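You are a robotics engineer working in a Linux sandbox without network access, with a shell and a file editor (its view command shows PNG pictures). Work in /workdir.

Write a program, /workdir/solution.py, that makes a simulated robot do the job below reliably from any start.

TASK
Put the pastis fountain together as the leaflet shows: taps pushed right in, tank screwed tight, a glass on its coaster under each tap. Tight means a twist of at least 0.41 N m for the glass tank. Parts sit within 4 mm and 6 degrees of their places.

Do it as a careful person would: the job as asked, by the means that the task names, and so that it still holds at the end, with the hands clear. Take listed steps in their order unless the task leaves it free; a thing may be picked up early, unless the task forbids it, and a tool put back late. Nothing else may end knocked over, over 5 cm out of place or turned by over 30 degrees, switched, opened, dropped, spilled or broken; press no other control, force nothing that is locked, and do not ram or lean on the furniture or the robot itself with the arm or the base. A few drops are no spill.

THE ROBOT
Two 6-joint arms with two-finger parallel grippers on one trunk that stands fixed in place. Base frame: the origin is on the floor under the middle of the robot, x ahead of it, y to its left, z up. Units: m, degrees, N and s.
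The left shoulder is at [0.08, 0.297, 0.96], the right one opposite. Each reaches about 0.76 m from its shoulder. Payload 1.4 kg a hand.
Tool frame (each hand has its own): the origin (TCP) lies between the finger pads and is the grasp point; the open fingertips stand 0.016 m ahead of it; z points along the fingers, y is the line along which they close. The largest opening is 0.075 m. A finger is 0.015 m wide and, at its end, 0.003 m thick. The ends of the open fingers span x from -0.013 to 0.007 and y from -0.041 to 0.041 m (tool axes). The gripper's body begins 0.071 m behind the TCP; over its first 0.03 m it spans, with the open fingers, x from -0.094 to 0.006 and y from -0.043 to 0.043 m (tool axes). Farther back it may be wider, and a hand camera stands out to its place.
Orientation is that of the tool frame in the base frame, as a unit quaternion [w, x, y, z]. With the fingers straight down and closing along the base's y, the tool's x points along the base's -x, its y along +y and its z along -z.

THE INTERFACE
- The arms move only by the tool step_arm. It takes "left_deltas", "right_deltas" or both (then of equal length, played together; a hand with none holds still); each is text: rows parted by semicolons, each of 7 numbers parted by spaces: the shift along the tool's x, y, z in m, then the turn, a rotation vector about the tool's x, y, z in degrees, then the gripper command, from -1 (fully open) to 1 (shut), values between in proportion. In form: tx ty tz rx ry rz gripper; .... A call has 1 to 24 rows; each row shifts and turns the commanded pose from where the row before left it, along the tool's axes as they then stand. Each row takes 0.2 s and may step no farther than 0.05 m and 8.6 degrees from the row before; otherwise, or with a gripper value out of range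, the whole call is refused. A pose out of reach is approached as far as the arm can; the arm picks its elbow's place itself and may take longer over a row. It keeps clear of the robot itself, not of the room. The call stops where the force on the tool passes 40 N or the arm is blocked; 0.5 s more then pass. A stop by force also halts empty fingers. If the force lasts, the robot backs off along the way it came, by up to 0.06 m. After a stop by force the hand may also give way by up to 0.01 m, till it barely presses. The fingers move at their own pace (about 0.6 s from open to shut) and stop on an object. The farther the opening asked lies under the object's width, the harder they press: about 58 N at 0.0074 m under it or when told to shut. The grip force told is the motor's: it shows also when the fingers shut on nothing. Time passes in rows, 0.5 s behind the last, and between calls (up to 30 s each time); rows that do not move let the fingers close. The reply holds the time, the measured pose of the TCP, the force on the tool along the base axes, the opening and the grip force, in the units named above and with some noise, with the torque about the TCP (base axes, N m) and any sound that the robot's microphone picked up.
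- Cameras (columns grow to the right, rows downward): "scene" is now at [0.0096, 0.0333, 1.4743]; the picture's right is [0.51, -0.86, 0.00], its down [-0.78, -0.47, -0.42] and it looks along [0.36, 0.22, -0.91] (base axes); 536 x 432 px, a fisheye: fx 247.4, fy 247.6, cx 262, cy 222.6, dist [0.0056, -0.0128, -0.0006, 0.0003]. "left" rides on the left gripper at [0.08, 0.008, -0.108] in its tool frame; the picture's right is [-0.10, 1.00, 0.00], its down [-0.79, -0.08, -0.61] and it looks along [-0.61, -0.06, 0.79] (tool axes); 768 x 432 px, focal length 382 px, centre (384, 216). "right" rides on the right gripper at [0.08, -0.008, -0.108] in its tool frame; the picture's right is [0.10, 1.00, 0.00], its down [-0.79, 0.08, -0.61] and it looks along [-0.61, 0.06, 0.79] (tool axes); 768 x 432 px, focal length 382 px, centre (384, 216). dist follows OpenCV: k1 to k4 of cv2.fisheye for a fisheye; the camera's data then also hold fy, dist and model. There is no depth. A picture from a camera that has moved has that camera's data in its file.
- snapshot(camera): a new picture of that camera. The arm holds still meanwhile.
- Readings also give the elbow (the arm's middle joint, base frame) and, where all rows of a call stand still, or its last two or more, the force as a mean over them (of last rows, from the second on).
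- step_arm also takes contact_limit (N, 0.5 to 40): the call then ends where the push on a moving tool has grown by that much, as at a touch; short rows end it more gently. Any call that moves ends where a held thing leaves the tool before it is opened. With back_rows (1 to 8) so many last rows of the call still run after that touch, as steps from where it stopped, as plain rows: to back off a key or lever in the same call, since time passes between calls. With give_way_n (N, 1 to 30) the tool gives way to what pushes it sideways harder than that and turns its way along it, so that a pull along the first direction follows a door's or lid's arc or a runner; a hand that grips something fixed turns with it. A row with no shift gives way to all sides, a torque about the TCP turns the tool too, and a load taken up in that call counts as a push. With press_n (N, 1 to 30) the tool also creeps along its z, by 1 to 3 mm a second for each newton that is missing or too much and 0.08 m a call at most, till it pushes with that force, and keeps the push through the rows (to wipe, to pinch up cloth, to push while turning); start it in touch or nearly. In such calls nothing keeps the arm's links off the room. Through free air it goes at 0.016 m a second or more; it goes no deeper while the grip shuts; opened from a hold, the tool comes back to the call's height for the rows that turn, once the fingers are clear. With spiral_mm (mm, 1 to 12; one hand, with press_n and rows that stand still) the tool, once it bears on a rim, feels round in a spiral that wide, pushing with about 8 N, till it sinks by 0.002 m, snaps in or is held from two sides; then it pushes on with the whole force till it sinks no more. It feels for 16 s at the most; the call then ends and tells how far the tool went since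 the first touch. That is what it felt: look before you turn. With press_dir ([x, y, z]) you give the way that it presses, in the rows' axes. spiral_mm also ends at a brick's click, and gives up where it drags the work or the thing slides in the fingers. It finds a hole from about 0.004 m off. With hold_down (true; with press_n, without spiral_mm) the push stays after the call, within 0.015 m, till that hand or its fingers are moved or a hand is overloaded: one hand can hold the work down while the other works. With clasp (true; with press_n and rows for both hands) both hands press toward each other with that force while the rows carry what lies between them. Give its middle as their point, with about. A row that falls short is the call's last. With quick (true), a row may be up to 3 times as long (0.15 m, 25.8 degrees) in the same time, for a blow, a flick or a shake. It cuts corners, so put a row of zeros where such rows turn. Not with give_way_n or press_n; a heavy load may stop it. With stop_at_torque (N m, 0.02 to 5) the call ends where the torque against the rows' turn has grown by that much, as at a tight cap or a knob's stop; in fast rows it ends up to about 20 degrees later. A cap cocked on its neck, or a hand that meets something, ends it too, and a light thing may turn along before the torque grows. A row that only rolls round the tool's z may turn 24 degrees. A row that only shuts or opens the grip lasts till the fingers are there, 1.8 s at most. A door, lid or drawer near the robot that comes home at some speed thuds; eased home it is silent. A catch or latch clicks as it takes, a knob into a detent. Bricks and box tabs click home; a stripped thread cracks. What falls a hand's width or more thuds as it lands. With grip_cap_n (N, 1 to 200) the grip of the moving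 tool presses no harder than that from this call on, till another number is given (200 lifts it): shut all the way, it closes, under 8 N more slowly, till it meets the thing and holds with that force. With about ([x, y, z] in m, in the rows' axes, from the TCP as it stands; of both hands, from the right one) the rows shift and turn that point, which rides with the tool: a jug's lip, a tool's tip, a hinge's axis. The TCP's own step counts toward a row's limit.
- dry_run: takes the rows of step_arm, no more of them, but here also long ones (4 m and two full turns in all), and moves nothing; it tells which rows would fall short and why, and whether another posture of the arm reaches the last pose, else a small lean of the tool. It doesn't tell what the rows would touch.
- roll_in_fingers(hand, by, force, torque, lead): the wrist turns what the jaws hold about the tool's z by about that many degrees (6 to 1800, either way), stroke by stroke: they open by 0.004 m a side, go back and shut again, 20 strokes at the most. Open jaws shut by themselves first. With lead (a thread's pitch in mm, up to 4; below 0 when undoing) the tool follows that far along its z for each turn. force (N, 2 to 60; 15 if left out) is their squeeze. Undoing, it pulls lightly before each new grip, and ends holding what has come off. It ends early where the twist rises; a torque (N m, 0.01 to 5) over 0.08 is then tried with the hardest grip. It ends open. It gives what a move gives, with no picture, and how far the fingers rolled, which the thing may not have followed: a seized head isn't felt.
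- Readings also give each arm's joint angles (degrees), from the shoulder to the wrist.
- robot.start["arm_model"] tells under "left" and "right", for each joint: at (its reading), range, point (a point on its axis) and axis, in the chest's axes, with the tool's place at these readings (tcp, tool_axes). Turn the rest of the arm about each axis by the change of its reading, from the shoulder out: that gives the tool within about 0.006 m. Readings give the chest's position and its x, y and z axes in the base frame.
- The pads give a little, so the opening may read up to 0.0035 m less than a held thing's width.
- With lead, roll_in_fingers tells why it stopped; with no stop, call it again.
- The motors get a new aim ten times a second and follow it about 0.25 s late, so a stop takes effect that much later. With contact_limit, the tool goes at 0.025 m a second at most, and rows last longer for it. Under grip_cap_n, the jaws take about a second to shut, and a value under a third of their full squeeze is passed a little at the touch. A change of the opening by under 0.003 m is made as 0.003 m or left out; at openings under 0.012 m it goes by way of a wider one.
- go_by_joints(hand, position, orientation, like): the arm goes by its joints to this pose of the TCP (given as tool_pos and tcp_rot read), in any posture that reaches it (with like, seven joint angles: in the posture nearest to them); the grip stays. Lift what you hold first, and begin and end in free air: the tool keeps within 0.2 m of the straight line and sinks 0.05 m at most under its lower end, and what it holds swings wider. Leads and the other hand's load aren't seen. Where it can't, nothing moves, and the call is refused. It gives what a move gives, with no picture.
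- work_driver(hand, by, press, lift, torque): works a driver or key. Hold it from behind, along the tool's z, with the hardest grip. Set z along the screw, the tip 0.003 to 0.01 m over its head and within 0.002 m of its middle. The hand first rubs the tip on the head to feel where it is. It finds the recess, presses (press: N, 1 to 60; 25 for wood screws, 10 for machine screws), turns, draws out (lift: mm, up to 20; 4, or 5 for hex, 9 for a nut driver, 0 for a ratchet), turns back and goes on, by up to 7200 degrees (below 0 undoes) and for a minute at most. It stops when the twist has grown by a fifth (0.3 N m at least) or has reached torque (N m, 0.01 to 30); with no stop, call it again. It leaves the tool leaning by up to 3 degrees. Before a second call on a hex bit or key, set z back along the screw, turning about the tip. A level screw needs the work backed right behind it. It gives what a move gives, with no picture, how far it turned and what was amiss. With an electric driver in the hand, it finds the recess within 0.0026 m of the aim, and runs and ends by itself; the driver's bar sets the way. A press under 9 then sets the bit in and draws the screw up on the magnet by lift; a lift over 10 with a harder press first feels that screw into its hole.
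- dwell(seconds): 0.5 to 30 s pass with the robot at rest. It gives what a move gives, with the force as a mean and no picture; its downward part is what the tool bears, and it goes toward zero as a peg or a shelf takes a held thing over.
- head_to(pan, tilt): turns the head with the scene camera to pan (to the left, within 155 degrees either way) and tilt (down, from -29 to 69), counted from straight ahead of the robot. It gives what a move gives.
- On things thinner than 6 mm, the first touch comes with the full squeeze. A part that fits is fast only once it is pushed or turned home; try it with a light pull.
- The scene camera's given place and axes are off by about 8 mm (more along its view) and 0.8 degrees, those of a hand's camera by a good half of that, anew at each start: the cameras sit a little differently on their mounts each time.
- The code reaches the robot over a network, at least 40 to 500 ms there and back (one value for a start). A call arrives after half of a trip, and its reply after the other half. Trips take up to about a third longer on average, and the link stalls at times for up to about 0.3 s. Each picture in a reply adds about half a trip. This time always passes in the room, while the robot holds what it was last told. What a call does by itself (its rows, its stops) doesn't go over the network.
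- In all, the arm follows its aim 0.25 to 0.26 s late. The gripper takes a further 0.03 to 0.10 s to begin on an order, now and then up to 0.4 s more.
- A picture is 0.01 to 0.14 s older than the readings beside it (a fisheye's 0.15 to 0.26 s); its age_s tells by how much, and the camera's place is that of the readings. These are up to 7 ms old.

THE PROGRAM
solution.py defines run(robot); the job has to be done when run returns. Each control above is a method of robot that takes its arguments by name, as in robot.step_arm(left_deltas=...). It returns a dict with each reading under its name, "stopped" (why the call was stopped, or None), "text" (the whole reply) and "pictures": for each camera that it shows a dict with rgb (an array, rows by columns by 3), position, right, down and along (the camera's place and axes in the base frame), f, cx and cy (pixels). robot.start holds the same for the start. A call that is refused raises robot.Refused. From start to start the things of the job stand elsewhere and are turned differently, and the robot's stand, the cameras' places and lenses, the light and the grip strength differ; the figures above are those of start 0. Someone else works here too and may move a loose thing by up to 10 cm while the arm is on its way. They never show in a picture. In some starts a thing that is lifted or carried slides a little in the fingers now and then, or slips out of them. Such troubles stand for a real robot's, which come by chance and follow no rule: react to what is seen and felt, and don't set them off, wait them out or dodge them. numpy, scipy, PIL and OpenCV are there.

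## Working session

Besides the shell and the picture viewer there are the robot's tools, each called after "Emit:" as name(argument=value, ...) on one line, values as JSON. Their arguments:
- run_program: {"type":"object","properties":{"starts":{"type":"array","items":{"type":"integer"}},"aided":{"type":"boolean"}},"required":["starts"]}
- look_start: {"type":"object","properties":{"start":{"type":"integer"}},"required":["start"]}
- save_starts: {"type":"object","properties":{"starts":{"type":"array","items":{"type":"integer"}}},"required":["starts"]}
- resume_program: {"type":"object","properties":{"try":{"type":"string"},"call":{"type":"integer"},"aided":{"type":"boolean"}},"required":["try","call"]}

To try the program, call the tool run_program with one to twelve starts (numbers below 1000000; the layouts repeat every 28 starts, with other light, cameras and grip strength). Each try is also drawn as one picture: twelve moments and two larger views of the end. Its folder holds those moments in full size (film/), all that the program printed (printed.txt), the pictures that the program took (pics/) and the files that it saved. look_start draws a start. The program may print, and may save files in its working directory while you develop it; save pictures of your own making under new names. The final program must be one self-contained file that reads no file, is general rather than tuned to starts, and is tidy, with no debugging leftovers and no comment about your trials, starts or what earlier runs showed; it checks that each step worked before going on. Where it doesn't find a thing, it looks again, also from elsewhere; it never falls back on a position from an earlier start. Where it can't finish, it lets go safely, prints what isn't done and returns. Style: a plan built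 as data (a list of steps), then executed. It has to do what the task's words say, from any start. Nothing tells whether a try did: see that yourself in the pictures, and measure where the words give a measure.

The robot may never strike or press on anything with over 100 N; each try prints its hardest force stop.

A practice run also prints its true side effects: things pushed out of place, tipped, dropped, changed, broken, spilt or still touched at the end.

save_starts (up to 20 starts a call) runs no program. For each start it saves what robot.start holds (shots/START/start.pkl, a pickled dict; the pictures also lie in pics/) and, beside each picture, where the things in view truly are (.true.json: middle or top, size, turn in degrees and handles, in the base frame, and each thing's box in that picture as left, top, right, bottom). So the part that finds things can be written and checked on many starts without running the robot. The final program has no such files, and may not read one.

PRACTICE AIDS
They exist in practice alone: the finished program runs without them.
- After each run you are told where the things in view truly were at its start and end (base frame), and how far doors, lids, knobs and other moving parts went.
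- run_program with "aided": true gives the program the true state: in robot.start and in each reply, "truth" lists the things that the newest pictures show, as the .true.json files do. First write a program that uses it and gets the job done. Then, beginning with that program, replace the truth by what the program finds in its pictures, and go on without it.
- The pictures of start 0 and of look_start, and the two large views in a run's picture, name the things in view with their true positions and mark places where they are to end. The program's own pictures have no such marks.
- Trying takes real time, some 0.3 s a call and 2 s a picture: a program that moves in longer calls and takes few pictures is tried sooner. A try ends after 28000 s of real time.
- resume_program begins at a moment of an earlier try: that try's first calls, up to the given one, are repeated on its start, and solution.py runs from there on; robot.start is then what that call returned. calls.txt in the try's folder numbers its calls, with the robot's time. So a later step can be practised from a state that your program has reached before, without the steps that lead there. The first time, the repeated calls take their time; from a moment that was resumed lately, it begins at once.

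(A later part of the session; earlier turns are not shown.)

```bash
cd /workdir && cat src/p5_sight.py src/p6_calib.py
```

```text
# ---------------------------------------------------------------- pictures, and fitting shapes to their edges

COLOUR_MIX = np.array([[0.4, 0.4, 0.2], [0.8, 0, -0.8], [1.2, -1.2, 0]], np.float32)  # lightness and two hues


class View:
    """A picture of a hand camera, with the camera's true place."""

    def __init__(self, arm, picture):
        self.arm, self.joints, self.width = arm, arm.joints.copy(), arm.width
        self.rgb = np.ascontiguousarray(picture["rgb"])
        self.focal, self.centre = picture["f"], np.array([picture["cx"], picture["cy"]]) - 0.5
        self.camera = arm.tool @ arm.mount

    @property
    def eye(self):
        return self.camera[:3, 3]

    @property
    def tool(self):
        return self.camera @ inverse(self.arm.mount)

    def project(self, points):
        local = carry(inverse(self.camera), points)
        return local[..., :2] / np.maximum(local[..., 2:], 0.01) * self.focal + self.centre

    def frames(self, pixels, margin=4):
        return ((pixels > margin) & (pixels < np.array(self.rgb.shape[1::-1]) - 1 - margin)).all(-1)

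    def sees(self, points, screens=()):
        """Whether points lie in the picture, hidden neither by the hand nor by other solids."""
        hand = moved(hand_screens(self.arm.hand, self.width), self.tool)
        return self.frames(self.project(points)) & ~hidden(hand + list(screens), points, self.eye)

    def open_pixels(self):
        """A mask of the pixels that the hand does not cover."""
        mask = np.full(self.rgb.shape[:2], 255, np.uint8)
        for solid in moved(hand_screens(self.arm.hand, self.width), self.tool):
            corners = self.project(carry(solid.frame, solid.corners)).astype(np.int32)
            cv2.fillConvexPoly(mask, cv2.convexHull(corners), 0)
        return mask

    def colours(self, pixels):
        flat = pixels.reshape(-1, pixels.shape[-2], 2).astype(np.float32)
        values = cv2.remap(self.rgb.astype(np.float32), flat, None, cv2.INTER_LINEAR, borderMode=cv2.BORDER_REPLICATE)
        return values.reshape(pixels.shape[:-1] + (3,))

    def edges_across(self, pixels, normals, reach):
        """Offsets and strengths (0 to 1) of the best edges that cross each normal within reach."""
        offsets = np.arange(-reach - 3, reach + 3.1, 0.5)
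        sideways = np.array([-1.5, 0, 1.5])[:, None, None] * (normals[:, ::-1] * [1, -1])
        strips = self.colours((pixels + sideways)[:, :, None] + offsets[:, None] * normals[:, None])
        level = ndimage.uniform_filter1d(strips.mean((0, 3)), 9, axis=1) + 25
        strips = strips @ COLOUR_MIX.T
        across = np.linalg.norm(ndimage.gaussian_filter1d(strips.mean(0), 1.4, axis=1, order=1), axis=2) * 2
        along = np.linalg.norm(ndimage.gaussian_filter1d(strips[2] - strips[0], 1.4, axis=1), axis=2) / 3
        before, middle, after = across[:, 4:-6], across[:, 5:-5], across[:, 6:-4]
        contrast = (np.maximum(across - 1.5 * along - 1, 0) / level)[:, 5:-5]
        strength = contrast ** 2 / (contrast ** 2 + 0.045 ** 2) * ((middle > before) & (middle >= after))
        places = offsets[5:-5] + 0.25 * (after - before) / np.maximum(2 * middle - before - after, 1e-6)
        best = np.argsort(-strength, axis=1)[:, :2 + int(reach / 2)]
        return np.take_along_axis(places, best, 1).clip(-99, 99), np.take_along_axis(strength, best, 1)

    def edge_map(self):
        """At half size and for eight directions: how clearly an edge runs that way nearby; NaN behind the hand."""
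        smooth = cv2.GaussianBlur(self.rgb.astype(np.float32), (0, 0), 0.9)
        level = cv2.blur(smooth.mean(2), (5, 5)) + 25
        down, right = np.gradient(smooth @ COLOUR_MIX.T, axis=(0, 1))
        angles = np.linspace(0, np.pi, 8, endpoint=False, dtype=np.float32)
        across = np.stack([np.linalg.norm(np.cos(angle) * down - np.sin(angle) * right, axis=2) for angle in angles], 2)
        contrast = np.maximum(across - 1.5 * np.roll(across, 4, 2) - 1, 0) / level[..., None]
        strength = ndimage.maximum_filter(contrast ** 2 / (contrast ** 2 + 0.04 ** 2), (4, 4, 1))[::2, ::2]
        strength = ndimage.gaussian_filter(strength, (1.1, 1.1, 0))
        strength -= 0.7 * ndimage.uniform_filter(strength.mean(2), 9)[..., None]
        strength[self.open_pixels()[::2, ::2] == 0] = np.nan
        strength[[0, -1]] = strength[:, [0, -1]] = np.nan
        return strength.astype(np.float16)


class Fit:
    """Where a shape was found. support is the share of its outline that lies on edges in the pictures."""

    def __init__(self, place, support=0.0, points=0, covariance=np.eye(6)):
        self.place, self.support, self.points, self.covariance = place, support, points, covariance


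def sample_edges(solids, place, pivot, view, reach, screens, bare):
    """For the outline that a view shows: its shift per unit nudge about the pivot, and the edges near it."""
    points, directions = outline(solids, carry(inverse(place), view.eye))
    points, directions = carry(place, points), directions @ place[:3, :3].T
    pixels = view.project(points)
    tangents = view.project(points + SPACING * directions) - pixels
    lengths = np.linalg.norm(tangents, axis=1)
    kept = (view.frames(pixels) if bare else view.sees(points, screens)) & (lengths > 0.3)
    kept &= np.diff(np.floor(np.cumsum(np.minimum(lengths / 3, 1))), prepend=0) > 0
    if kept.sum() < 8:
        return None
    points, pixels, normals = points[kept], pixels[kept], unit(tangents[kept, ::-1] * [1, -1])
    depth = (points - view.eye) @ view.camera[:3, 2]
    slope = np.c_[normals * view.focal, -(normals * (pixels - view.centre)).sum(1)] / depth[:, None]
    slope = slope @ view.camera[:3, :3].T
    slope = np.c_[slope @ pivot[:3, :3], np.radians(np.cross(points - pivot[:3, 3], slope)) @ pivot[:3, :3]]
    return (slope, normals, *view.edges_across(pixels, normals, reach))


def refine(solids, guess, views, spread, reach=8, pivot=None, screens=(), wobble=1.0, bare=False):
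    """Fits a shape to the edges of pictures.

    spread is the guess's doubt along and about the pivot's axes (m and degrees), reach the first search
    distance in pixels and wobble the doubt of each camera's aim in pixels. screens may hide the shape.
    """
    pivot = guess if pivot is None else pivot
    random = np.random.default_rng(0)
    prior = np.r_[spread, np.full(2 * len(views), wobble if len(views) > 1 else 0.01)] ** -2.0
    values, place = np.zeros(len(prior)), guess
    for turn, reach in enumerate([reach, max(reach / 2, 3), 3]):
        blocks = []
        for index, view in enumerate(views):
            own = pose((pivot @ nudge(values))[:3, 3], pivot[:3, :3])
            sample = sample_edges(solids, place, own, view, reach + (len(views) > 1), screens, bare)
            if sample:
                slope = np.zeros((len(sample[0]), len(prior)))
                slope[:, :6], slope[:, 6 + 2 * index:8 + 2 * index] = sample[:2]
                blocks.append((slope, sample[2] + (sample[0] @ values[:6])[:, None], sample[3]))
        if not blocks:
            return Fit(guess)
        slope, offsets, strengths = (np.vstack(column) for column in zip(*blocks))
        starts = values[None]
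        if turn == 0:
            scatter = np.linalg.inv(slope[:, :6].T @ slope[:, :6] / len(slope) / (reach / 4) ** 2 + np.diag(prior[:6]))
            starts = np.zeros((int(1.5 * reach), len(prior)))
            starts[1:, :6] = random.normal(size=(len(starts) - 1, 6)) @ np.linalg.cholesky(scatter).T
        for width in np.geomspace(max(reach / 3.5, 1.3), 0.8, 9):
            misses = offsets - (starts @ slope.T)[..., None]
            pulls = strengths * np.exp(-0.5 * (misses / width) ** 2)
            total = pulls.sum(2)
            weights = total / (total + 0.25) / width ** 2 / 3
            normal = (slope.T * weights[:, None]) @ slope + np.diag(prior)
            pull = (weights * (pulls * misses).sum(2) / (total + 1e-9)) @ slope - prior * starts
            starts = starts + 1.3 * np.linalg.solve(normal, pull[..., None])[..., 0]
        best = np.argmax(np.log(total + 0.25).sum(1) / 3 - 0.5 * starts ** 2 @ prior)
        values = starts[best]
        place = pivot @ nudge(values) @ inverse(pivot) @ guess
    return Fit(place, pulls[best].max(1).mean(), len(slope), np.linalg.inv(normal[best])[:6, :6])


# ---------------------------------------------------------------- calibration of joints and cameras from pictures

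def fit_mount(views):
    """The error of a camera's given mount, from the open fingers' outline, with its information matrix."""
    view = copy.copy(views[0])
    view.rgb, view.camera = np.mean([own.rgb for own in views], 0), view.arm.given_mount
    fingers, spread = finger_solids(view.width), [0.004, 0.004, 0.007, 0.45, 0.45, 0.45]
    fit = max((refine(fingers, view.camera @ shift(z=depth) @ inverse(view.camera), [view], spread, 24, view.camera, bare=True)
               for depth in (-0.008, 0, 0.008)), key=lambda own: own.support)
    error = inverse(view.camera) @ inverse(fit.place) @ view.camera
    covariance = 4 * fit.covariance + np.diag([0.0003, 0.0003, 0.0004, 0.05, 0.05, 0.05]) ** 2
    if fit.support < 0.25:
        return np.zeros(6), np.diag(np.power(spread, -2.0))
    return np.r_[error[:3, 3], spin_of(error)], np.linalg.inv(covariance)


def match_features(views):
    """Tracks of SIFT features, as arrays: view, track and picture point (in focal lengths) of each sighting."""
    sift = cv2.SIFT_create(1500, contrastThreshold=0.015, enable_precise_upscale=True)
    spots, looks = [], []
    for view in views:
        free = cv2.erode(view.open_pixels(), np.ones((15, 15)))
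        keys, descriptors = sift.detectAndCompute(cv2.cvtColor(view.rgb, cv2.COLOR_RGB2GRAY), free)
        spots.append((np.array([key.pt for key in keys]).reshape(-1, 2) - view.centre) / view.focal)
        looks.append(np.sqrt(descriptors / descriptors.sum(1, keepdims=True)) if keys else np.zeros((0, 128)))
    first = np.cumsum([0] + [len(own) for own in spots])
    pairs = []
    for a, b in itertools.combinations(range(len(views)), 2):
        if views[a].camera[:3, 2] @ views[b].camera[:3, 2] < 0.5 or min(len(spots[a]), len(spots[b])) < 15:
            continue
        gaps = np.sqrt(np.maximum(2 - 2 * looks[a] @ looks[b].T, 0))
        best, (nearest, second) = gaps.argmin(1), np.partition(gaps, 1, axis=1)[:, :2].T
        kept = np.flatnonzero((nearest < 0.75 * second) & (gaps.argmin(0)[best] == np.arange(len(best))))
        rays = [unit(np.insert(spots[k][own], 2, 1, axis=1) @ views[k].camera[:3, :3].T)
                for k, own in ((a, kept), (b, best[kept]))]
        plane = unit(np.cross(views[a].camera[:3, 3] - views[b].camera[:3, 3], rays[0]))
        kept = kept[abs((plane * rays[1]).sum(1)) < 0.25]
        if len(kept) >= 15:
            agree = cv2.findEssentialMat(spots[a][kept], spots[b][best[kept]], np.eye(3), cv2.RANSAC, 0.999, 0.003)[1]
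            if agree is not None and agree.sum() >= 12:
                kept = kept[agree.ravel() > 0]
                pairs.append(np.array([first[a] + kept, first[b] + best[kept]]))
    if len(pairs) < len(views):
        raise Trouble("the pictures have too little in common to calibrate the arms")
    pairs = np.hstack(pairs)
    links = sparse.coo_matrix((np.ones(pairs.shape[1]), pairs), shape=(first[-1],) * 2)
    track = sparse.csgraph.connected_components(links, directed=False)[1]
    seen_in = np.repeat(np.arange(len(views)), np.diff(first))
    sightings = np.bincount(track)
    different = np.bincount(np.unique(track * len(views) + seen_in) // len(views))
    kept = ((sightings >= 3) & (sightings == different))[track]
    return seen_in[kept], np.unique(track[kept], return_inverse=True)[1], np.vstack(spots)[kept]


def place_features(cameras, track, spots):
    """A first place for each tracked feature: the depth at which its rays agree best."""
    rays = unit(np.einsum("nij,nj->ni", cameras[:, :3, :3], np.insert(spots, 2, 1, axis=1)))
    gather = sparse.csr_matrix((1 / np.bincount(track)[track], (track, np.arange(len(track)))))
    places = np.array([gather @ (cameras[:, :3, 3] + depth * rays) for depth in np.geomspace(0.2, 5, 14)])
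    agreement = [gather @ (unit(own[track] - cameras[:, :3, 3]) * rays).sum(1) for own in places]
    return places[np.argmax(agreement, 0), np.arange(places.shape[1])]


def calibrate(views, mounts):
    """Finds each arm's joint offsets, shift and camera mount by bundle adjustment; returns the features' places.

    mounts gives, by hand, the mount's error as the fingers' outline tells it, with its information matrix.
    Unknowns: six offsets, six mount errors and three shifts for each arm, then six joint plays for each view.
    """
    seen_in, track, spots = match_features(views)
    count, rows = len(views), np.repeat(np.arange(2 * len(track)), 9)
    expected = np.zeros(30 + 6 * count)
    prior = np.diag(np.r_[np.tile([2.0, 1.5, 1.5, 3, 3, 4] + [1] * 9, 2), np.full(6 * count, 0.14)] ** -2)
    for first, hand in zip((0, 15), HANDS):
        mount = slice(first + 6, first + 12)
        expected[mount], prior[mount, mount] = mounts[hand]
        slope = np.mean([view.arm.told.jacobian(view.joints)[:3] for view in views if view.arm.hand == hand], 0)
        tool_error = np.c_[slope * np.radians(1), np.zeros((3, 6)), np.eye(3)] / 0.003
        prior[first:first + 15, first:first + 15] += tool_error.T @ tool_error
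    values = expected.copy()

    def cameras_and_slopes():
        cameras, slopes = [], np.zeros((6 * count, len(values)))
        for index, view in enumerate(views):
            arm, first = view.arm, 15 * HANDS.index(view.arm.hand)
            play = slice(30 + 6 * index, 36 + 6 * index)
            arm.chain.offsets = values[first:first + 6].copy()
            arm.chain.base = arm.told.base + values[first + 12:first + 15]
            arm.mount = arm.given_mount @ nudge(values[first + 6:first + 12])
            joints = view.joints + values[play]
            camera = arm.chain.tool(joints) @ arm.mount
            own = slopes[6 * index:6 * index + 6]
            own[:, first:first + 6] = own[:, play] = arm.chain.jacobian(joints, camera[:3, 3]) * np.radians(1)
            own[:, first + 6:first + 12] = np.kron(np.diag([1, np.radians(1)]), camera[:3, :3])
            own[:3, first + 12:first + 15] = np.eye(3)
            cameras.append(camera)
        return np.array(cameras), slopes

    places = place_features(cameras_and_slopes()[0][seen_in], track, spots)
    columns = np.c_[6 * seen_in[:, None] + np.arange(6), 6 * count + 3 * track[:, None] + np.arange(3)]
    for reach in np.r_[np.geomspace(30, 0.8, 24), [0.8] * 6]:
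        cameras, slopes = cameras_and_slopes()
        rotations, levers = cameras[seen_in, :3, :3], places[track] - cameras[seen_in, :3, 3]
        local = np.einsum("nji,nj->ni", rotations, levers)
        depth = np.maximum(local[:, 2:], 0.03)
        misses = (local[:, :2] / depth - spots) * views[0].focal
        weights = 1 / np.sqrt(1 + (misses ** 2).sum(1) / reach ** 2) / max(0.5, reach / 3)
        by_place = np.concatenate([np.broadcast_to(np.eye(2), (len(track), 2, 2)), -(local[:, :2] / depth)[..., None]], 2)
        by_place = by_place @ rotations.transpose(0, 2, 1) * (views[0].focal * weights / depth[:, 0])[:, None, None]
        blocks = np.concatenate([-by_place, np.cross(by_place, levers[:, None]), by_place], 2)
        jacobian = sparse.csr_matrix((blocks.ravel(), (rows, np.repeat(columns, 2, 0).ravel())))
        jacobian.resize(2 * len(track), 6 * count + places.size)
        by_view, by_point = jacobian[:, :6 * count], jacobian[:, 6 * count:]
        pull = (misses * weights[:, None]).ravel()
        own = (by_point.T @ by_point + 20 * sparse.eye(places.size)).tobsr((3, 3))
        own = sparse.bsr_matrix((np.linalg.inv(own.data), own.indices, own.indptr))
        mixed = by_view.T @ by_point
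        normal = slopes.T @ (by_view.T @ by_view - mixed @ own @ mixed.T).toarray() @ slopes + prior
        gradient = slopes.T @ (by_view.T @ pull - mixed @ (own @ (by_point.T @ pull))) + prior @ (values - expected)
        step = -np.linalg.solve(normal, gradient)
        values += step
        places -= (own @ (by_point.T @ pull + mixed.T @ (slopes @ step))).reshape(-1, 3)
    for view, camera in zip(views, cameras_and_slopes()[0]):
        view.camera = camera
    if (np.linalg.norm(misses, axis=1) < 1.5).sum() < 15 * count:
        raise Trouble("the calibration does not fit the pictures")
    return places[np.bincount(track, np.linalg.norm(misses, axis=1)) < np.bincount(track)]


# x, y, z, heading and lean of the left tool for the first look over the table; the right tool mirrors them
SURVEY = [(0.27, 0.42, 0.95, 5, -5), (0.34, 0.48, 0.95, 15, 0), (0.42, 0.45, 0.94, 80, 5), (0.45, 0.50, 0.94, 0, 10),
          (0.50, 0.40, 0.98, -45, 28), (0.36, 0.36, 1.0, -15, 45), (0.28, 0.33, 0.95, -15, 0), (0.44, 0.26, 0.95, 55, 8),
          (0.45, 0.20, 0.95, -80, 5), (0.58, 0.20, 0.96, -10, 40), (0.44, 0.10, 0.98, 20, 32), (0.46, 0.05, 0.95, -45, 18),
          (0.34, 0.05, 0.95, -10, 0), (0.32, 0.16, 1.02, -5, 28), (0.33, 0.24, 0.94, 0, -8)]
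PARKED = (0.24, 0.50, 0.97, 45, 5)


def mirrored(hand, x, y, z, heading, lean):
    return shift(x, y * SIDE[hand], z) @ pointing(heading * SIDE[hand], lean)
```

```bash
cd /workdir && cat src/p6a_search.py src/p7_room.py
```

```text
# ---------------------------------------------------------------- searching pictures for the parts

BOARD_HEIGHT = 0.742  # roughly; the pictures tell it better
BOARD_HALF, BOARD_THICKNESS = np.array([0.165, 0.44]), 0.012


@functools.lru_cache(4000)
def template(kind, on_stand, direction, count):
    """Some points, with their directions, of a kind's outline as it is seen from a direction."""
    points, directions = outline(kind.solids + kind.stand * on_stand, kind.middle + 0.3 * unit(np.array(direction) + 0.01))
    some = np.linspace(0, len(points) - 1, count).astype(int)
    return np.insert(points[some], 3, 1, axis=1).T.astype(np.float32), directions[some].T.astype(np.float32)


def likeness(kind, on_stand, places, views, count):
    """A quick score, for each of many places, of how well a kind's outline falls on edges in the views."""
    total, weight = np.zeros(len(places)), np.zeros(len(places))
    middles = places[:, :3, :3] @ kind.middle + places[:, :3, 3]
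    for view in views:
        near = np.linalg.norm(middles - view.eye, axis=1) < 0.47 + kind.radius
        inside = view.frames(view.project(middles), -kind.radius * 1000)
        own = np.flatnonzero(near & inside & ((middles - view.eye) @ view.camera[:3, 2] > 0.05))
        bearings = np.round(4.5 * unit(np.einsum("nji,nj->ni", places[own, :3, :3], view.eye - middles[own])))
        groups = bearings @ [1, 16, 256]
        lens = np.c_[np.eye(3, 2) * view.focal / 2, np.r_[view.centre / 2 + 0.5, 1]] @ inverse(view.camera)[:3]
        for first in np.unique(groups, return_index=True)[1]:
            group = own[groups == groups[first]]
            points, directions = template(kind, on_stand, tuple(bearings[first]), count)
            matrices = (lens @ places[group]).astype(np.float32).transpose(1, 0, 2)
            (x, y, depth), (dx, dy, dz) = matrices @ points, matrices[..., :3] @ directions
            x, y = x / np.maximum(depth, 0.01), y / np.maximum(depth, 0.01)
            way = (np.arctan2(dy - y * dz, dx - x * dz) * np.float32(8 / np.pi) + 8.5).astype(int) & 7
            rows, columns = view.edge_map.shape[:2]
            values = view.edge_map[y.clip(0, rows - 1).astype(int), x.clip(0, columns - 1).astype(int), way].astype(np.float32)
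            total[group] += np.nansum(values, 1) / values.shape[1]
            weight[group] += np.isfinite(values).mean(1)
    return total / (weight + 0.5)


def grid(xs, ys, step):
    return np.stack(np.meshgrid(np.arange(*xs, step), np.arange(*ys, step)), -1).reshape(-1, 2)


def resting_places(kind, board, spots, stances):
    """Places with a kind's middle over spots of the board's plane: flat on board or table, or aslant on the edge."""
    beyond = np.sign(spots) * np.maximum(abs(spots) - BOARD_HALF + 0.025, 0)
    slants = [(np.eye(3), np.ones(len(spots), bool))]
    for heading, tilt in itertools.product(np.radians(range(0, 360, 45)), (15, 22, 29) if kind.radius < 0.08 else ()):
        outward = np.array([np.cos(heading), np.sin(heading), 0])
        slants.append((spin(tilt * np.cross(UP, outward)), (unit(beyond) @ outward[:2] > 0.9) & (abs(beyond).max(1) < 0.05)))
    found = []
    for stance, (slant, own) in itertools.product(stances, slants):
        rotation = slant @ stance[:3, :3]
        points = (kind.points - kind.middle) @ rotation.T
        points = points[points[:, 2] < points[:, 2].min() + BOARD_THICKNESS + 0.002]
        over = (abs(spots[own, None] + points[:, :2]) < BOARD_HALF).all(2)
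        on_board = np.where(over, -points[:, 2], -1).max(1)
        on_table = -points[:, 2].min() - BOARD_THICKNESS
        if slant[2, 2] == 1:
            stable = (abs(spots[own]) < BOARD_HALF + 0.003).all(1) | (on_board < on_table)
        else:
            stable = abs(on_board - on_table) < 0.003
        places = np.tile(pose(rotation=rotation), (stable.sum(), 1, 1))
        places[:, :3, 3] = np.c_[spots[own], np.maximum(on_board, on_table)][stable] - rotation @ kind.middle
        found.append(places)
    return board @ np.vstack(found)


def nearest_views(views, point, count=6):
    seeing = [view for view in views if view.frames(view.project(point), -10)]
    return sorted(seeing, key=lambda view: np.linalg.norm(view.eye - point) + 0.15 * ~view.sees(point[None])[0])[:count]


def best_fits(kind, on_stand, places, views, count):
    """Exact fits at the most promising of many places."""
    places = places[np.argsort(-likeness(kind, on_stand, places, views, 20))[:3000]]
    scores = likeness(kind, on_stand, places, views, 40 + int(600 * kind.radius))
    middles = places[:, :3, :3] @ kind.middle + places[:, :3, 3]
    fits = []
    while len(fits) < count and scores.max(initial=0) > 0.08:
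        best = np.argmax(scores)
        slant = 5 if 8 < tilt_of(places[best]) < 172 else 1.2
        fits.append(refine(kind.solids + kind.stand * on_stand, places[best], nearest_views(views, middles[best]),
                           [0.004, 0.004, 0.003, slant, slant, 8], 10, pose(middles[best]), wobble=0.6))
        scores[np.linalg.norm(middles - middles[best], axis=1) < 0.012] = 0
    return fits


class Thing:
    """A part and what is known of its place. While it is held, hold is its pose in the tool's frame, in a grip."""

    def __init__(self, kind, place, on_stand=False):
        self.kind, self.place, self.on_stand = kind, place, on_stand
        self.hold, self.grip, self.clarity = None, None, kind.clarity

    @property
    def shape(self):
        return self.kind.solids + self.kind.stand * self.on_stand

    @property
    def solids(self):
        return moved(self.shape, self.place)

    @property
    def middle(self):
        return carry(self.place, self.kind.middle)

    def overlaps(self, other):
        return any(gap(moved(first.kind.solids, first.place), np.vstack([carry(second.place, second.kind.points), second.middle])).min() < -0.002
                   for first, second in ((self, other), (other, self)))


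def pick_out(wanted, fits, known=()):
    """Things for a list of kinds, from the clearest of the fits (kind, on_stand, fit) that do not overlap."""
    found = []
    for kind, on_stand, fit in sorted(fits, key=lambda own: -own[2].support / own[0].clarity):
        thing = Thing(kind, fit.place, on_stand)
        missing = wanted.count(kind) > sum(other.kind is kind for other in found)
        if missing and fit.support > 0.62 * kind.clarity and not any(map(thing.overlaps, found + list(known))):
            found.append(thing)
    return found


def loose_fits(kind, board, spots, views, stances=None):
    """Fits of a kind that lies loose with its middle over one of the spots of the board's plane."""
    stances = stances or [turn_z(yaw) for yaw in range(0, kind.period or 1, 5 if kind is FOOT else 15)]
    return [(kind, False, fit) for fit in best_fits(kind, False, resting_places(kind, board, spots, stances), views, 5)]


def board_under(things):
    """The board's pose, from the parts on its holders and those that stand flat on it."""
    held = sorted((thing for thing in things if thing.on_stand), key=lambda thing: (thing.kind is TAP, thing.place[0, 3]))
    seen, own = np.array([thing.place[:3, 3] for thing in held]), np.array([place[:3, 3] for _, place in STANDS])
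    rough = shift(*(seen - own).mean(0))
    flat = [thing.place[:3, 3] for thing in things if not thing.on_stand and tilt_of(thing.place) < 4
            and abs(thing.place[2, 3] - rough[2, 3]) < 0.006]

    def misses(values):
        board = rough @ nudge(values)
        return np.r_[(carry(board, own) - seen).ravel(), carry(inverse(board), np.reshape(flat, (-1, 3)))[:, 2], 0.001 * values[3:5]]

    result = optimize.least_squares(misses, np.zeros(6), x_scale=[0.001] * 3 + [0.2] * 3, gtol=1e-12)
    if abs(result.fun).max() > 0.008:
        raise Trouble("the board's holders do not show")
    return rough @ nudge(result.x)


def find_parts(wanted, views):
    """The board's pose and the things for a list of kinds."""
    fits = []
    for kind, stand in dict(STANDS).items():
        places = np.array([shift(x, y, BOARD_HEIGHT) @ stand for x, y in grid((0.3, 0.7), (-0.2, 0.4), 0.005)])
        fits += [(kind, True, fit) for fit in best_fits(kind, True, places, views, 4)]
    things = pick_out(wanted, fits)
    if len(things) == len(STANDS):
        board = board_under(things)
        for kind in dict.fromkeys(kind for kind in wanted if not kind.stand):
            spots = grid((-0.13, 0.13), (-0.2, 0.2), 0.006) if kind is FOOT else grid((-0.23, 0.19), (-0.51, 0.51), 0.005)
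            fits += loose_fits(kind, board, spots, views)
        things = pick_out(wanted, fits)
    missing = [kind.name for kind in set(wanted) if wanted.count(kind) > sum(thing.kind is kind for thing in things)]
    if missing:
        raise Trouble("not found: " + ", ".join(missing))
    return board_under(things), things


# ---------------------------------------------------------------- what stands where, and ways between it

def arm_balls(arm, postures, width, load=None):
    """Centres (by posture) and radii of balls that fill the hand, the forearm and a load (kind, hold)."""
    points, _, tools = arm.chain.links(postures)
    balls = hand_balls(round(width, 3))
    if load:
        balls = np.vstack([balls, np.insert(carry(load[1], load[0].points), 3, 0, axis=1)])
    centres = balls[:, :3] @ tools[:, :3, :3].transpose(0, 2, 1) + tools[:, None, :3, 3]
    shares = np.linspace(0, 1, 7)[:, None]
    forearm = points[:, None, 2] * (1 - shares) + points[:, None, 3] * shares
    return np.concatenate([centres, forearm, points[:, 4:5]], 1), np.r_[balls[:, 3], np.full(8, 0.045)]


class Room:
    """The things on the table, for planning the arms' ways."""

    def __init__(self, arms):
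        self.arms, self.things, self.board = arms, [], None

    def copy(self):
        """A room of its own, to try things out in."""
        room = copy.copy(self)
        room.things = [copy.copy(thing) for thing in self.things]
        return room

    def all_of(self, kind):
        return [thing for thing in self.things if thing.kind is kind]

    def clearance(self, arm, postures, width, load=None, skip=None, beside=None):
        """The least gap (up to 3 cm) between an arm and its surroundings, by posture; the tips' gap counts threefold.

        skip is a thing to leave out; beside lists the postures of the other arm, if not the one that it stands in.
        """
        postures = np.atleast_2d(postures)
        result = np.full(len(postures), -1.0)
        usable = leeway(postures) > -3
        if not usable.any():
            return result
        centres, radii = arm_balls(arm, postures[usable], width, load)
        local = carry(inverse(self.board), centres)
        gaps = np.minimum(BOARD.gap(local), local[..., 2] + 0.012)
        gaps = np.minimum(gaps, np.maximum(0.21 - local[..., 0] + 0.25 * local[..., 2], local[..., 2] - 0.27))
        gaps[:, :-8] = np.minimum(gaps[:, :-8], centres[:, :-8, 0] - 0.17)
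        gaps = np.minimum(gaps - radii, 0.03)
        radii = np.broadcast_to(radii, gaps.shape)
        for thing in self.things:
            if thing.hold is None and thing is not skip:
                reach = np.linalg.norm(centres - carry(thing.place, thing.kind.middle), axis=2) - radii
                near = reach < thing.kind.radius + 0.03
                if near.any():
                    gaps[near] = np.minimum(gaps[near], gap(thing.solids, centres[near]) - radii[near])
        other = self.arms[OTHER[arm.hand]]
        for posture in [other.joints] if beside is None else beside:
            places, sizes = arm_balls(other, posture[None], other.width)
            near = np.linalg.norm(centres - places[0, :-8].mean(0), axis=2) < 0.35
            apart = np.linalg.norm(centres[near][:, None] - places[0], axis=2) - sizes
            gaps[near] = np.minimum(gaps[near], apart.min(1) - radii[near])
        tips = np.flatnonzero(hand_balls(round(width, 3))[:, 2] > -0.01)
        gaps[:, tips] *= 3
        result[usable] = gaps.min(1)
        return result

    def way(self, arm, ends, width, load=None):
        """Postures from one of two end postures to the other, clear of everything."""
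        room = np.minimum(self.clearance(arm, ends, width, load) - 0.002, 0.012)
        random, tools = np.random.default_rng(0), arm.chain.tool(ends)
        routes = [ends]
        for index in range(400):
            height = random.uniform(0.01, min(0.04 + index / 500, 0.3))
            aside = random.normal(size=2) * min(index / 2000, 0.08)
            turn = nudge(np.r_[0, 0, 0, random.normal(size=3) * min(index / 10, 15)])
            vias = [shift(*aside, max(height + tools[:, 2, 3].min() - own[2, 3], 0)) @ own @ turn
                    for own in (blend(*tools, share) for share in [(0.5,), (0.1, 0.9), (0, 0.7), (0.3, 1)][index % 4])]
            routes.append(np.vstack([ends[:1], arm.chain.solve(np.array(vias)), ends[1:]]))
        routes = [route for route in routes if leeway(route[1:-1]).min(initial=9) > 2]
        for route in sorted(routes, key=lambda own: strides(arm, own).sum() + 60 * bool(load) * height_of(arm, own)):
            postures = spread_over(arm, route, np.linspace(0, 1, int(strides(arm, route).sum() * 4) + 3))
            travelled = np.linspace(0, strides(arm, route).sum(), len(postures)) * 0.003
            needed = np.minimum(np.minimum(room[0] + travelled, room[1] + travelled[::-1]), 0.012)
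            if all((self.clearance(arm, postures[part], width, load) >= needed[part]).all()
                   for part in (slice(3, None, 6), slice(None))):
                return spread_over(arm, route, eased(int(strides(arm, route).sum() + 2.5)))
        raise Trouble(f"there is no clear way for the {arm.hand} arm")


def strides(arm, route):
    """The length of each leg of a route, in rows of a brisk move."""
    shifts = np.linalg.norm(np.diff(arm.chain.tool(route)[:, :3, 3], axis=0), axis=1)
    return np.maximum(shifts / 0.028, np.linalg.norm(np.diff(route, axis=0), axis=1) / 7.5) + 1e-6


def height_of(arm, route):
    """How far the tool rises on a route over the lower of its ends."""
    heights = arm.chain.tool(route)[:, 2, 3]
    return heights.max() - heights[[0, -1]].min()


def spread_over(arm, route, shares):
    marks = np.r_[0, np.cumsum(strides(arm, route))]
    return np.array([np.interp(shares * marks[-1], marks, column) for column in route.T]).T
```

```bash
cd /workdir && cat src/p8_holds.py
```

```text
# ---------------------------------------------------------------- choosing holds, and a place for the foot

STAND_OFF = 0.04  # how far back along the fingers a hand stops before it takes a thing
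LIFT = 0.03


def strain(arm, tools, way_out, room=None, opening=FULL_OPENING, skip=None, beside=()):
    """How awkward it is to stand at tool poses, to back off along the fingers and to leave by a way out.

    Given a room, nearness to the things in it counts as well.
    """
    postures = arm.chain.solve(np.array([tools, tools @ shift(z=-STAND_OFF), displaced(tools, way_out)]))
    free = leeway(postures).min(0)
    costs = 8 / np.maximum(free, 1) + ((postures[0, ..., 4] - 90) / 50) ** 2 + (postures[0, ..., 5] / 110) ** 2
    costs += (np.maximum(60 - postures[0, ..., 2], 0) / 20) ** 2
    costs[free < 3] = np.inf
    usable = np.isfinite(costs)
    if room and usable.any():
        gaps = room.clearance(arm, postures[:, usable].reshape(-1, 6), opening, None, skip, beside).reshape(3, -1).min(0)
        costs[usable] += np.where(gaps > 0.002, 0.008 / np.maximum(gaps, 0.002), np.inf)
    return costs


def over_sweep(costs, sweep, axis):
    """For each turn of a round part, the worst of its cost and the costs of a clockwise sweep from there."""
    return np.max([np.roll(costs, count, axis) for count in range(sweep // TURN_STEP + 1)], 0)


class Hold:
    """A way for an arm to take a thing; tool is given in the thing's frame."""

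    def __init__(self, arm, thing, grip, tool):
        self.arm, self.thing, self.grip, self.tool = arm, thing, grip, tool


def hold_table(room, thing, step, seats, wary):
    """Holds on a thing, with the cost of each for taking it to each of the seats; if wary, with the room around them."""
    holds, table = [], []
    ways_out = (seats[:, :3, :3] @ step.out * step.hover)[:, None, None]
    for arm, grip in itertools.product(room.arms.values(), GRIPS[thing.kind]):
        tools = thing.kind.turns[:, None] @ grip.tools
        taking = strain(arm, thing.place @ tools, LIFT * UP, room, grip.opening)
        usable = np.isfinite(taking.min(0))
        if usable.any():
            putting = strain(arm, seats[:, None, None] @ tools[:, usable], ways_out, wary and room, grip.opening, thing)
            own = (taking.min(0) + grip.penalty + ((grip.leans - 25) / 25) ** 2)[usable]
            table.append(own + over_sweep(putting, step.sweep, 1).min(1))
            holds += [Hold(arm, thing, grip, tools[np.argmin(taking[:, lean]), lean]) for lean in np.flatnonzero(usable)]
    return holds, np.hstack(table) if table else np.zeros((len(seats), 0))


def best_hold(room, thing, step, seat):
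    """The easiest hold for taking a thing to a seat, and its cost."""
    holds, table = hold_table(room, thing, step, seat[None], True)
    if not np.isfinite(table).any():
        raise Trouble(f"no hand can bring the {thing.kind.name} to its place")
    return holds[np.argmin(table[0])], table.min()


def best_turn(room, arm, load, opening, step, seat):
    """The turn on its seat in which a load (kind, hold) is easiest to put there."""
    kind, hold = load
    costs = strain(arm, seat @ kind.turns @ inverse(hold), seat[:3, :3] @ step.out * step.hover, room, opening)
    costs = over_sweep(costs, step.sweep, 0)
    if not np.isfinite(costs.min()):
        raise Trouble(f"the {kind.name} cannot be put in its place as it is held")
    return kind.turns[np.argmin(costs)]


def sharing_costs(room, things, steps, seats):
    """For each way to share things out among steps, and each of the steps' seats: the cost of all these steps."""
    costs = {(thing, step): hold_table(room, thing, step, seats[step], False)[1].min(1, initial=np.inf)
             for thing in things for step in steps}
    orders = list(itertools.permutations(things))
    return orders, np.array([sum(costs[pair] for pair in zip(order, steps)) for order in orders])


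def best_part(room, things, steps, foot):
    """Of like things, the one for the first of their steps that leaves the least trouble in all."""
    if len(things) == 1:
        return things[0]
    orders, costs = sharing_costs(room, things, steps, {step: (foot @ step.on_foot)[None] for step in steps})
    return orders[np.argmin(costs)][0]


def free_places(room, thing, spots, yaws):
    """Places on the board over some spots where a thing would stand free, and the gap around it at each."""
    places = room.board @ np.array([shift(*spot) @ turn_z(yaw) for spot in spots for yaw in yaws])
    rim = thing.kind.points[np.hypot(*thing.kind.points[:, :2].T) > 0.5 * np.hypot(*thing.kind.points[:, :2].T).max()]
    points = rim[::2, :2] @ places[:, :2, :2].transpose(0, 2, 1) + places[:, None, :2, 3]
    gaps = np.full(len(places), np.inf)
    for other in room.things:
        if other is not thing:
            walls = ConvexHull(carry(other.place, other.kind.points)[:, :2]).equations
            inside = np.einsum("nji,nj->ni", places[:, :3, :3], other.middle * [1, 1, 0] + [0, 0, room.board[2, 3] + 0.008] - places[:, :3, 3])
            gaps = np.min([gaps, (points @ walls[:, :2].T + walls[:, 2]).max(2).min(1), gap(thing.kind.solids, inside)], 0)
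    return places, gaps


def foot_costs(room, places, steps):
    """How awkward the work of some steps is, for each of many places of the foot."""
    costs = np.zeros(len(places))
    for kind in sorted(dict.fromkeys(step.kind for step in steps), key=lambda own: own is not TAP):
        own, usable = [step for step in steps if step.kind is kind], np.isfinite(costs)
        if usable.any():
            seats = {step: places[usable] @ step.on_foot for step in own}
            costs[usable] += sharing_costs(room, room.all_of(kind), own, seats)[1].min(0)
    return costs


def overhang(room, places):
    """How far the foot would stand out over the board's edge at each of many places."""
    corners = (inverse(room.board) @ places)[:, :2] @ np.insert(FOOT.solids[1].corners, 3, 1, axis=1).T
    return np.maximum(abs(corners).max(2) - BOARD_HALF, 0).max(1)


def rehearse(room, plan, place):
    """The cost of the whole plan with the foot stood at a place (None: left as it is), each part in the way of the next."""
    room, cost = room.copy(), 0.0
    foot, fitted = room.all_of(FOOT)[0], []
    try:
        if place is not None:
            hold, cost = best_hold(room, foot, plan[0], place)
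            load, foot.hold = (FOOT, inverse(hold.tool)), inverse(hold.tool)
            turn = best_turn(room, hold.arm, load, hold.grip.opening, plan[0], place)
            ends = hold.arm.chain.solve(shift(z=LIFT) @ np.array([foot.place, place @ turn]) @ hold.tool)
            cost = 2 + cost / 2 + 60 * height_of(hold.arm, room.way(hold.arm, ends, hold.grip.width, load))
            foot.place, foot.hold = place, None
        for index, step in enumerate(plan[1:], 1):
            things = [thing for thing in room.all_of(step.kind) if thing not in fitted]
            thing = best_part(room, things, [own for own in plan[index:] if own.kind is step.kind], foot.place)
            cost += best_hold(room, thing, step, foot.place @ step.on_foot)[1]
            thing.place, thing.on_stand = foot.place @ step.on_foot, False
            fitted.append(thing)
    except Trouble:
        return np.inf
    return cost + 150 * overhang(room, foot.place[None])[0]


def foot_place(room, plan):
    """The place where the foot serves the plan best; None if that is where it stands."""
    foot = room.all_of(FOOT)[0]
    places, gaps = free_places(room, foot, grid((-0.09, 0.08), (-0.18, 0.19), 0.015), range(-90, 90, 10))
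    places, gaps = places[gaps > 0.01], gaps[gaps > 0.01]
    costs = foot_costs(room, places, plan[1:]) + 0.02 / gaps + 150 * overhang(room, places)
    places, costs = places[np.isfinite(costs)], costs[np.isfinite(costs)]
    costs += 2 + hold_table(room, foot, plan[0], places, False)[1].min(1, initial=np.inf) / 2
    trials = [(rehearse(room, plan, None), None)]
    while len(trials) < 40 and costs.min(initial=np.inf) < min(cost for cost, _ in trials) - 0.4 * len(trials):
        place = places[np.argmin(costs)]
        trials.append((rehearse(room, plan, place), place))
        costs[np.linalg.norm((places - place)[:, :2] @ [0.1, 0, 0, 1], axis=1) < 0.025] = np.inf
    cost, place = min(trials, key=lambda own: own[0])
    if not np.isfinite(cost):
        raise Trouble("there is no place for the foot where the hands can do every step")
    return place
```

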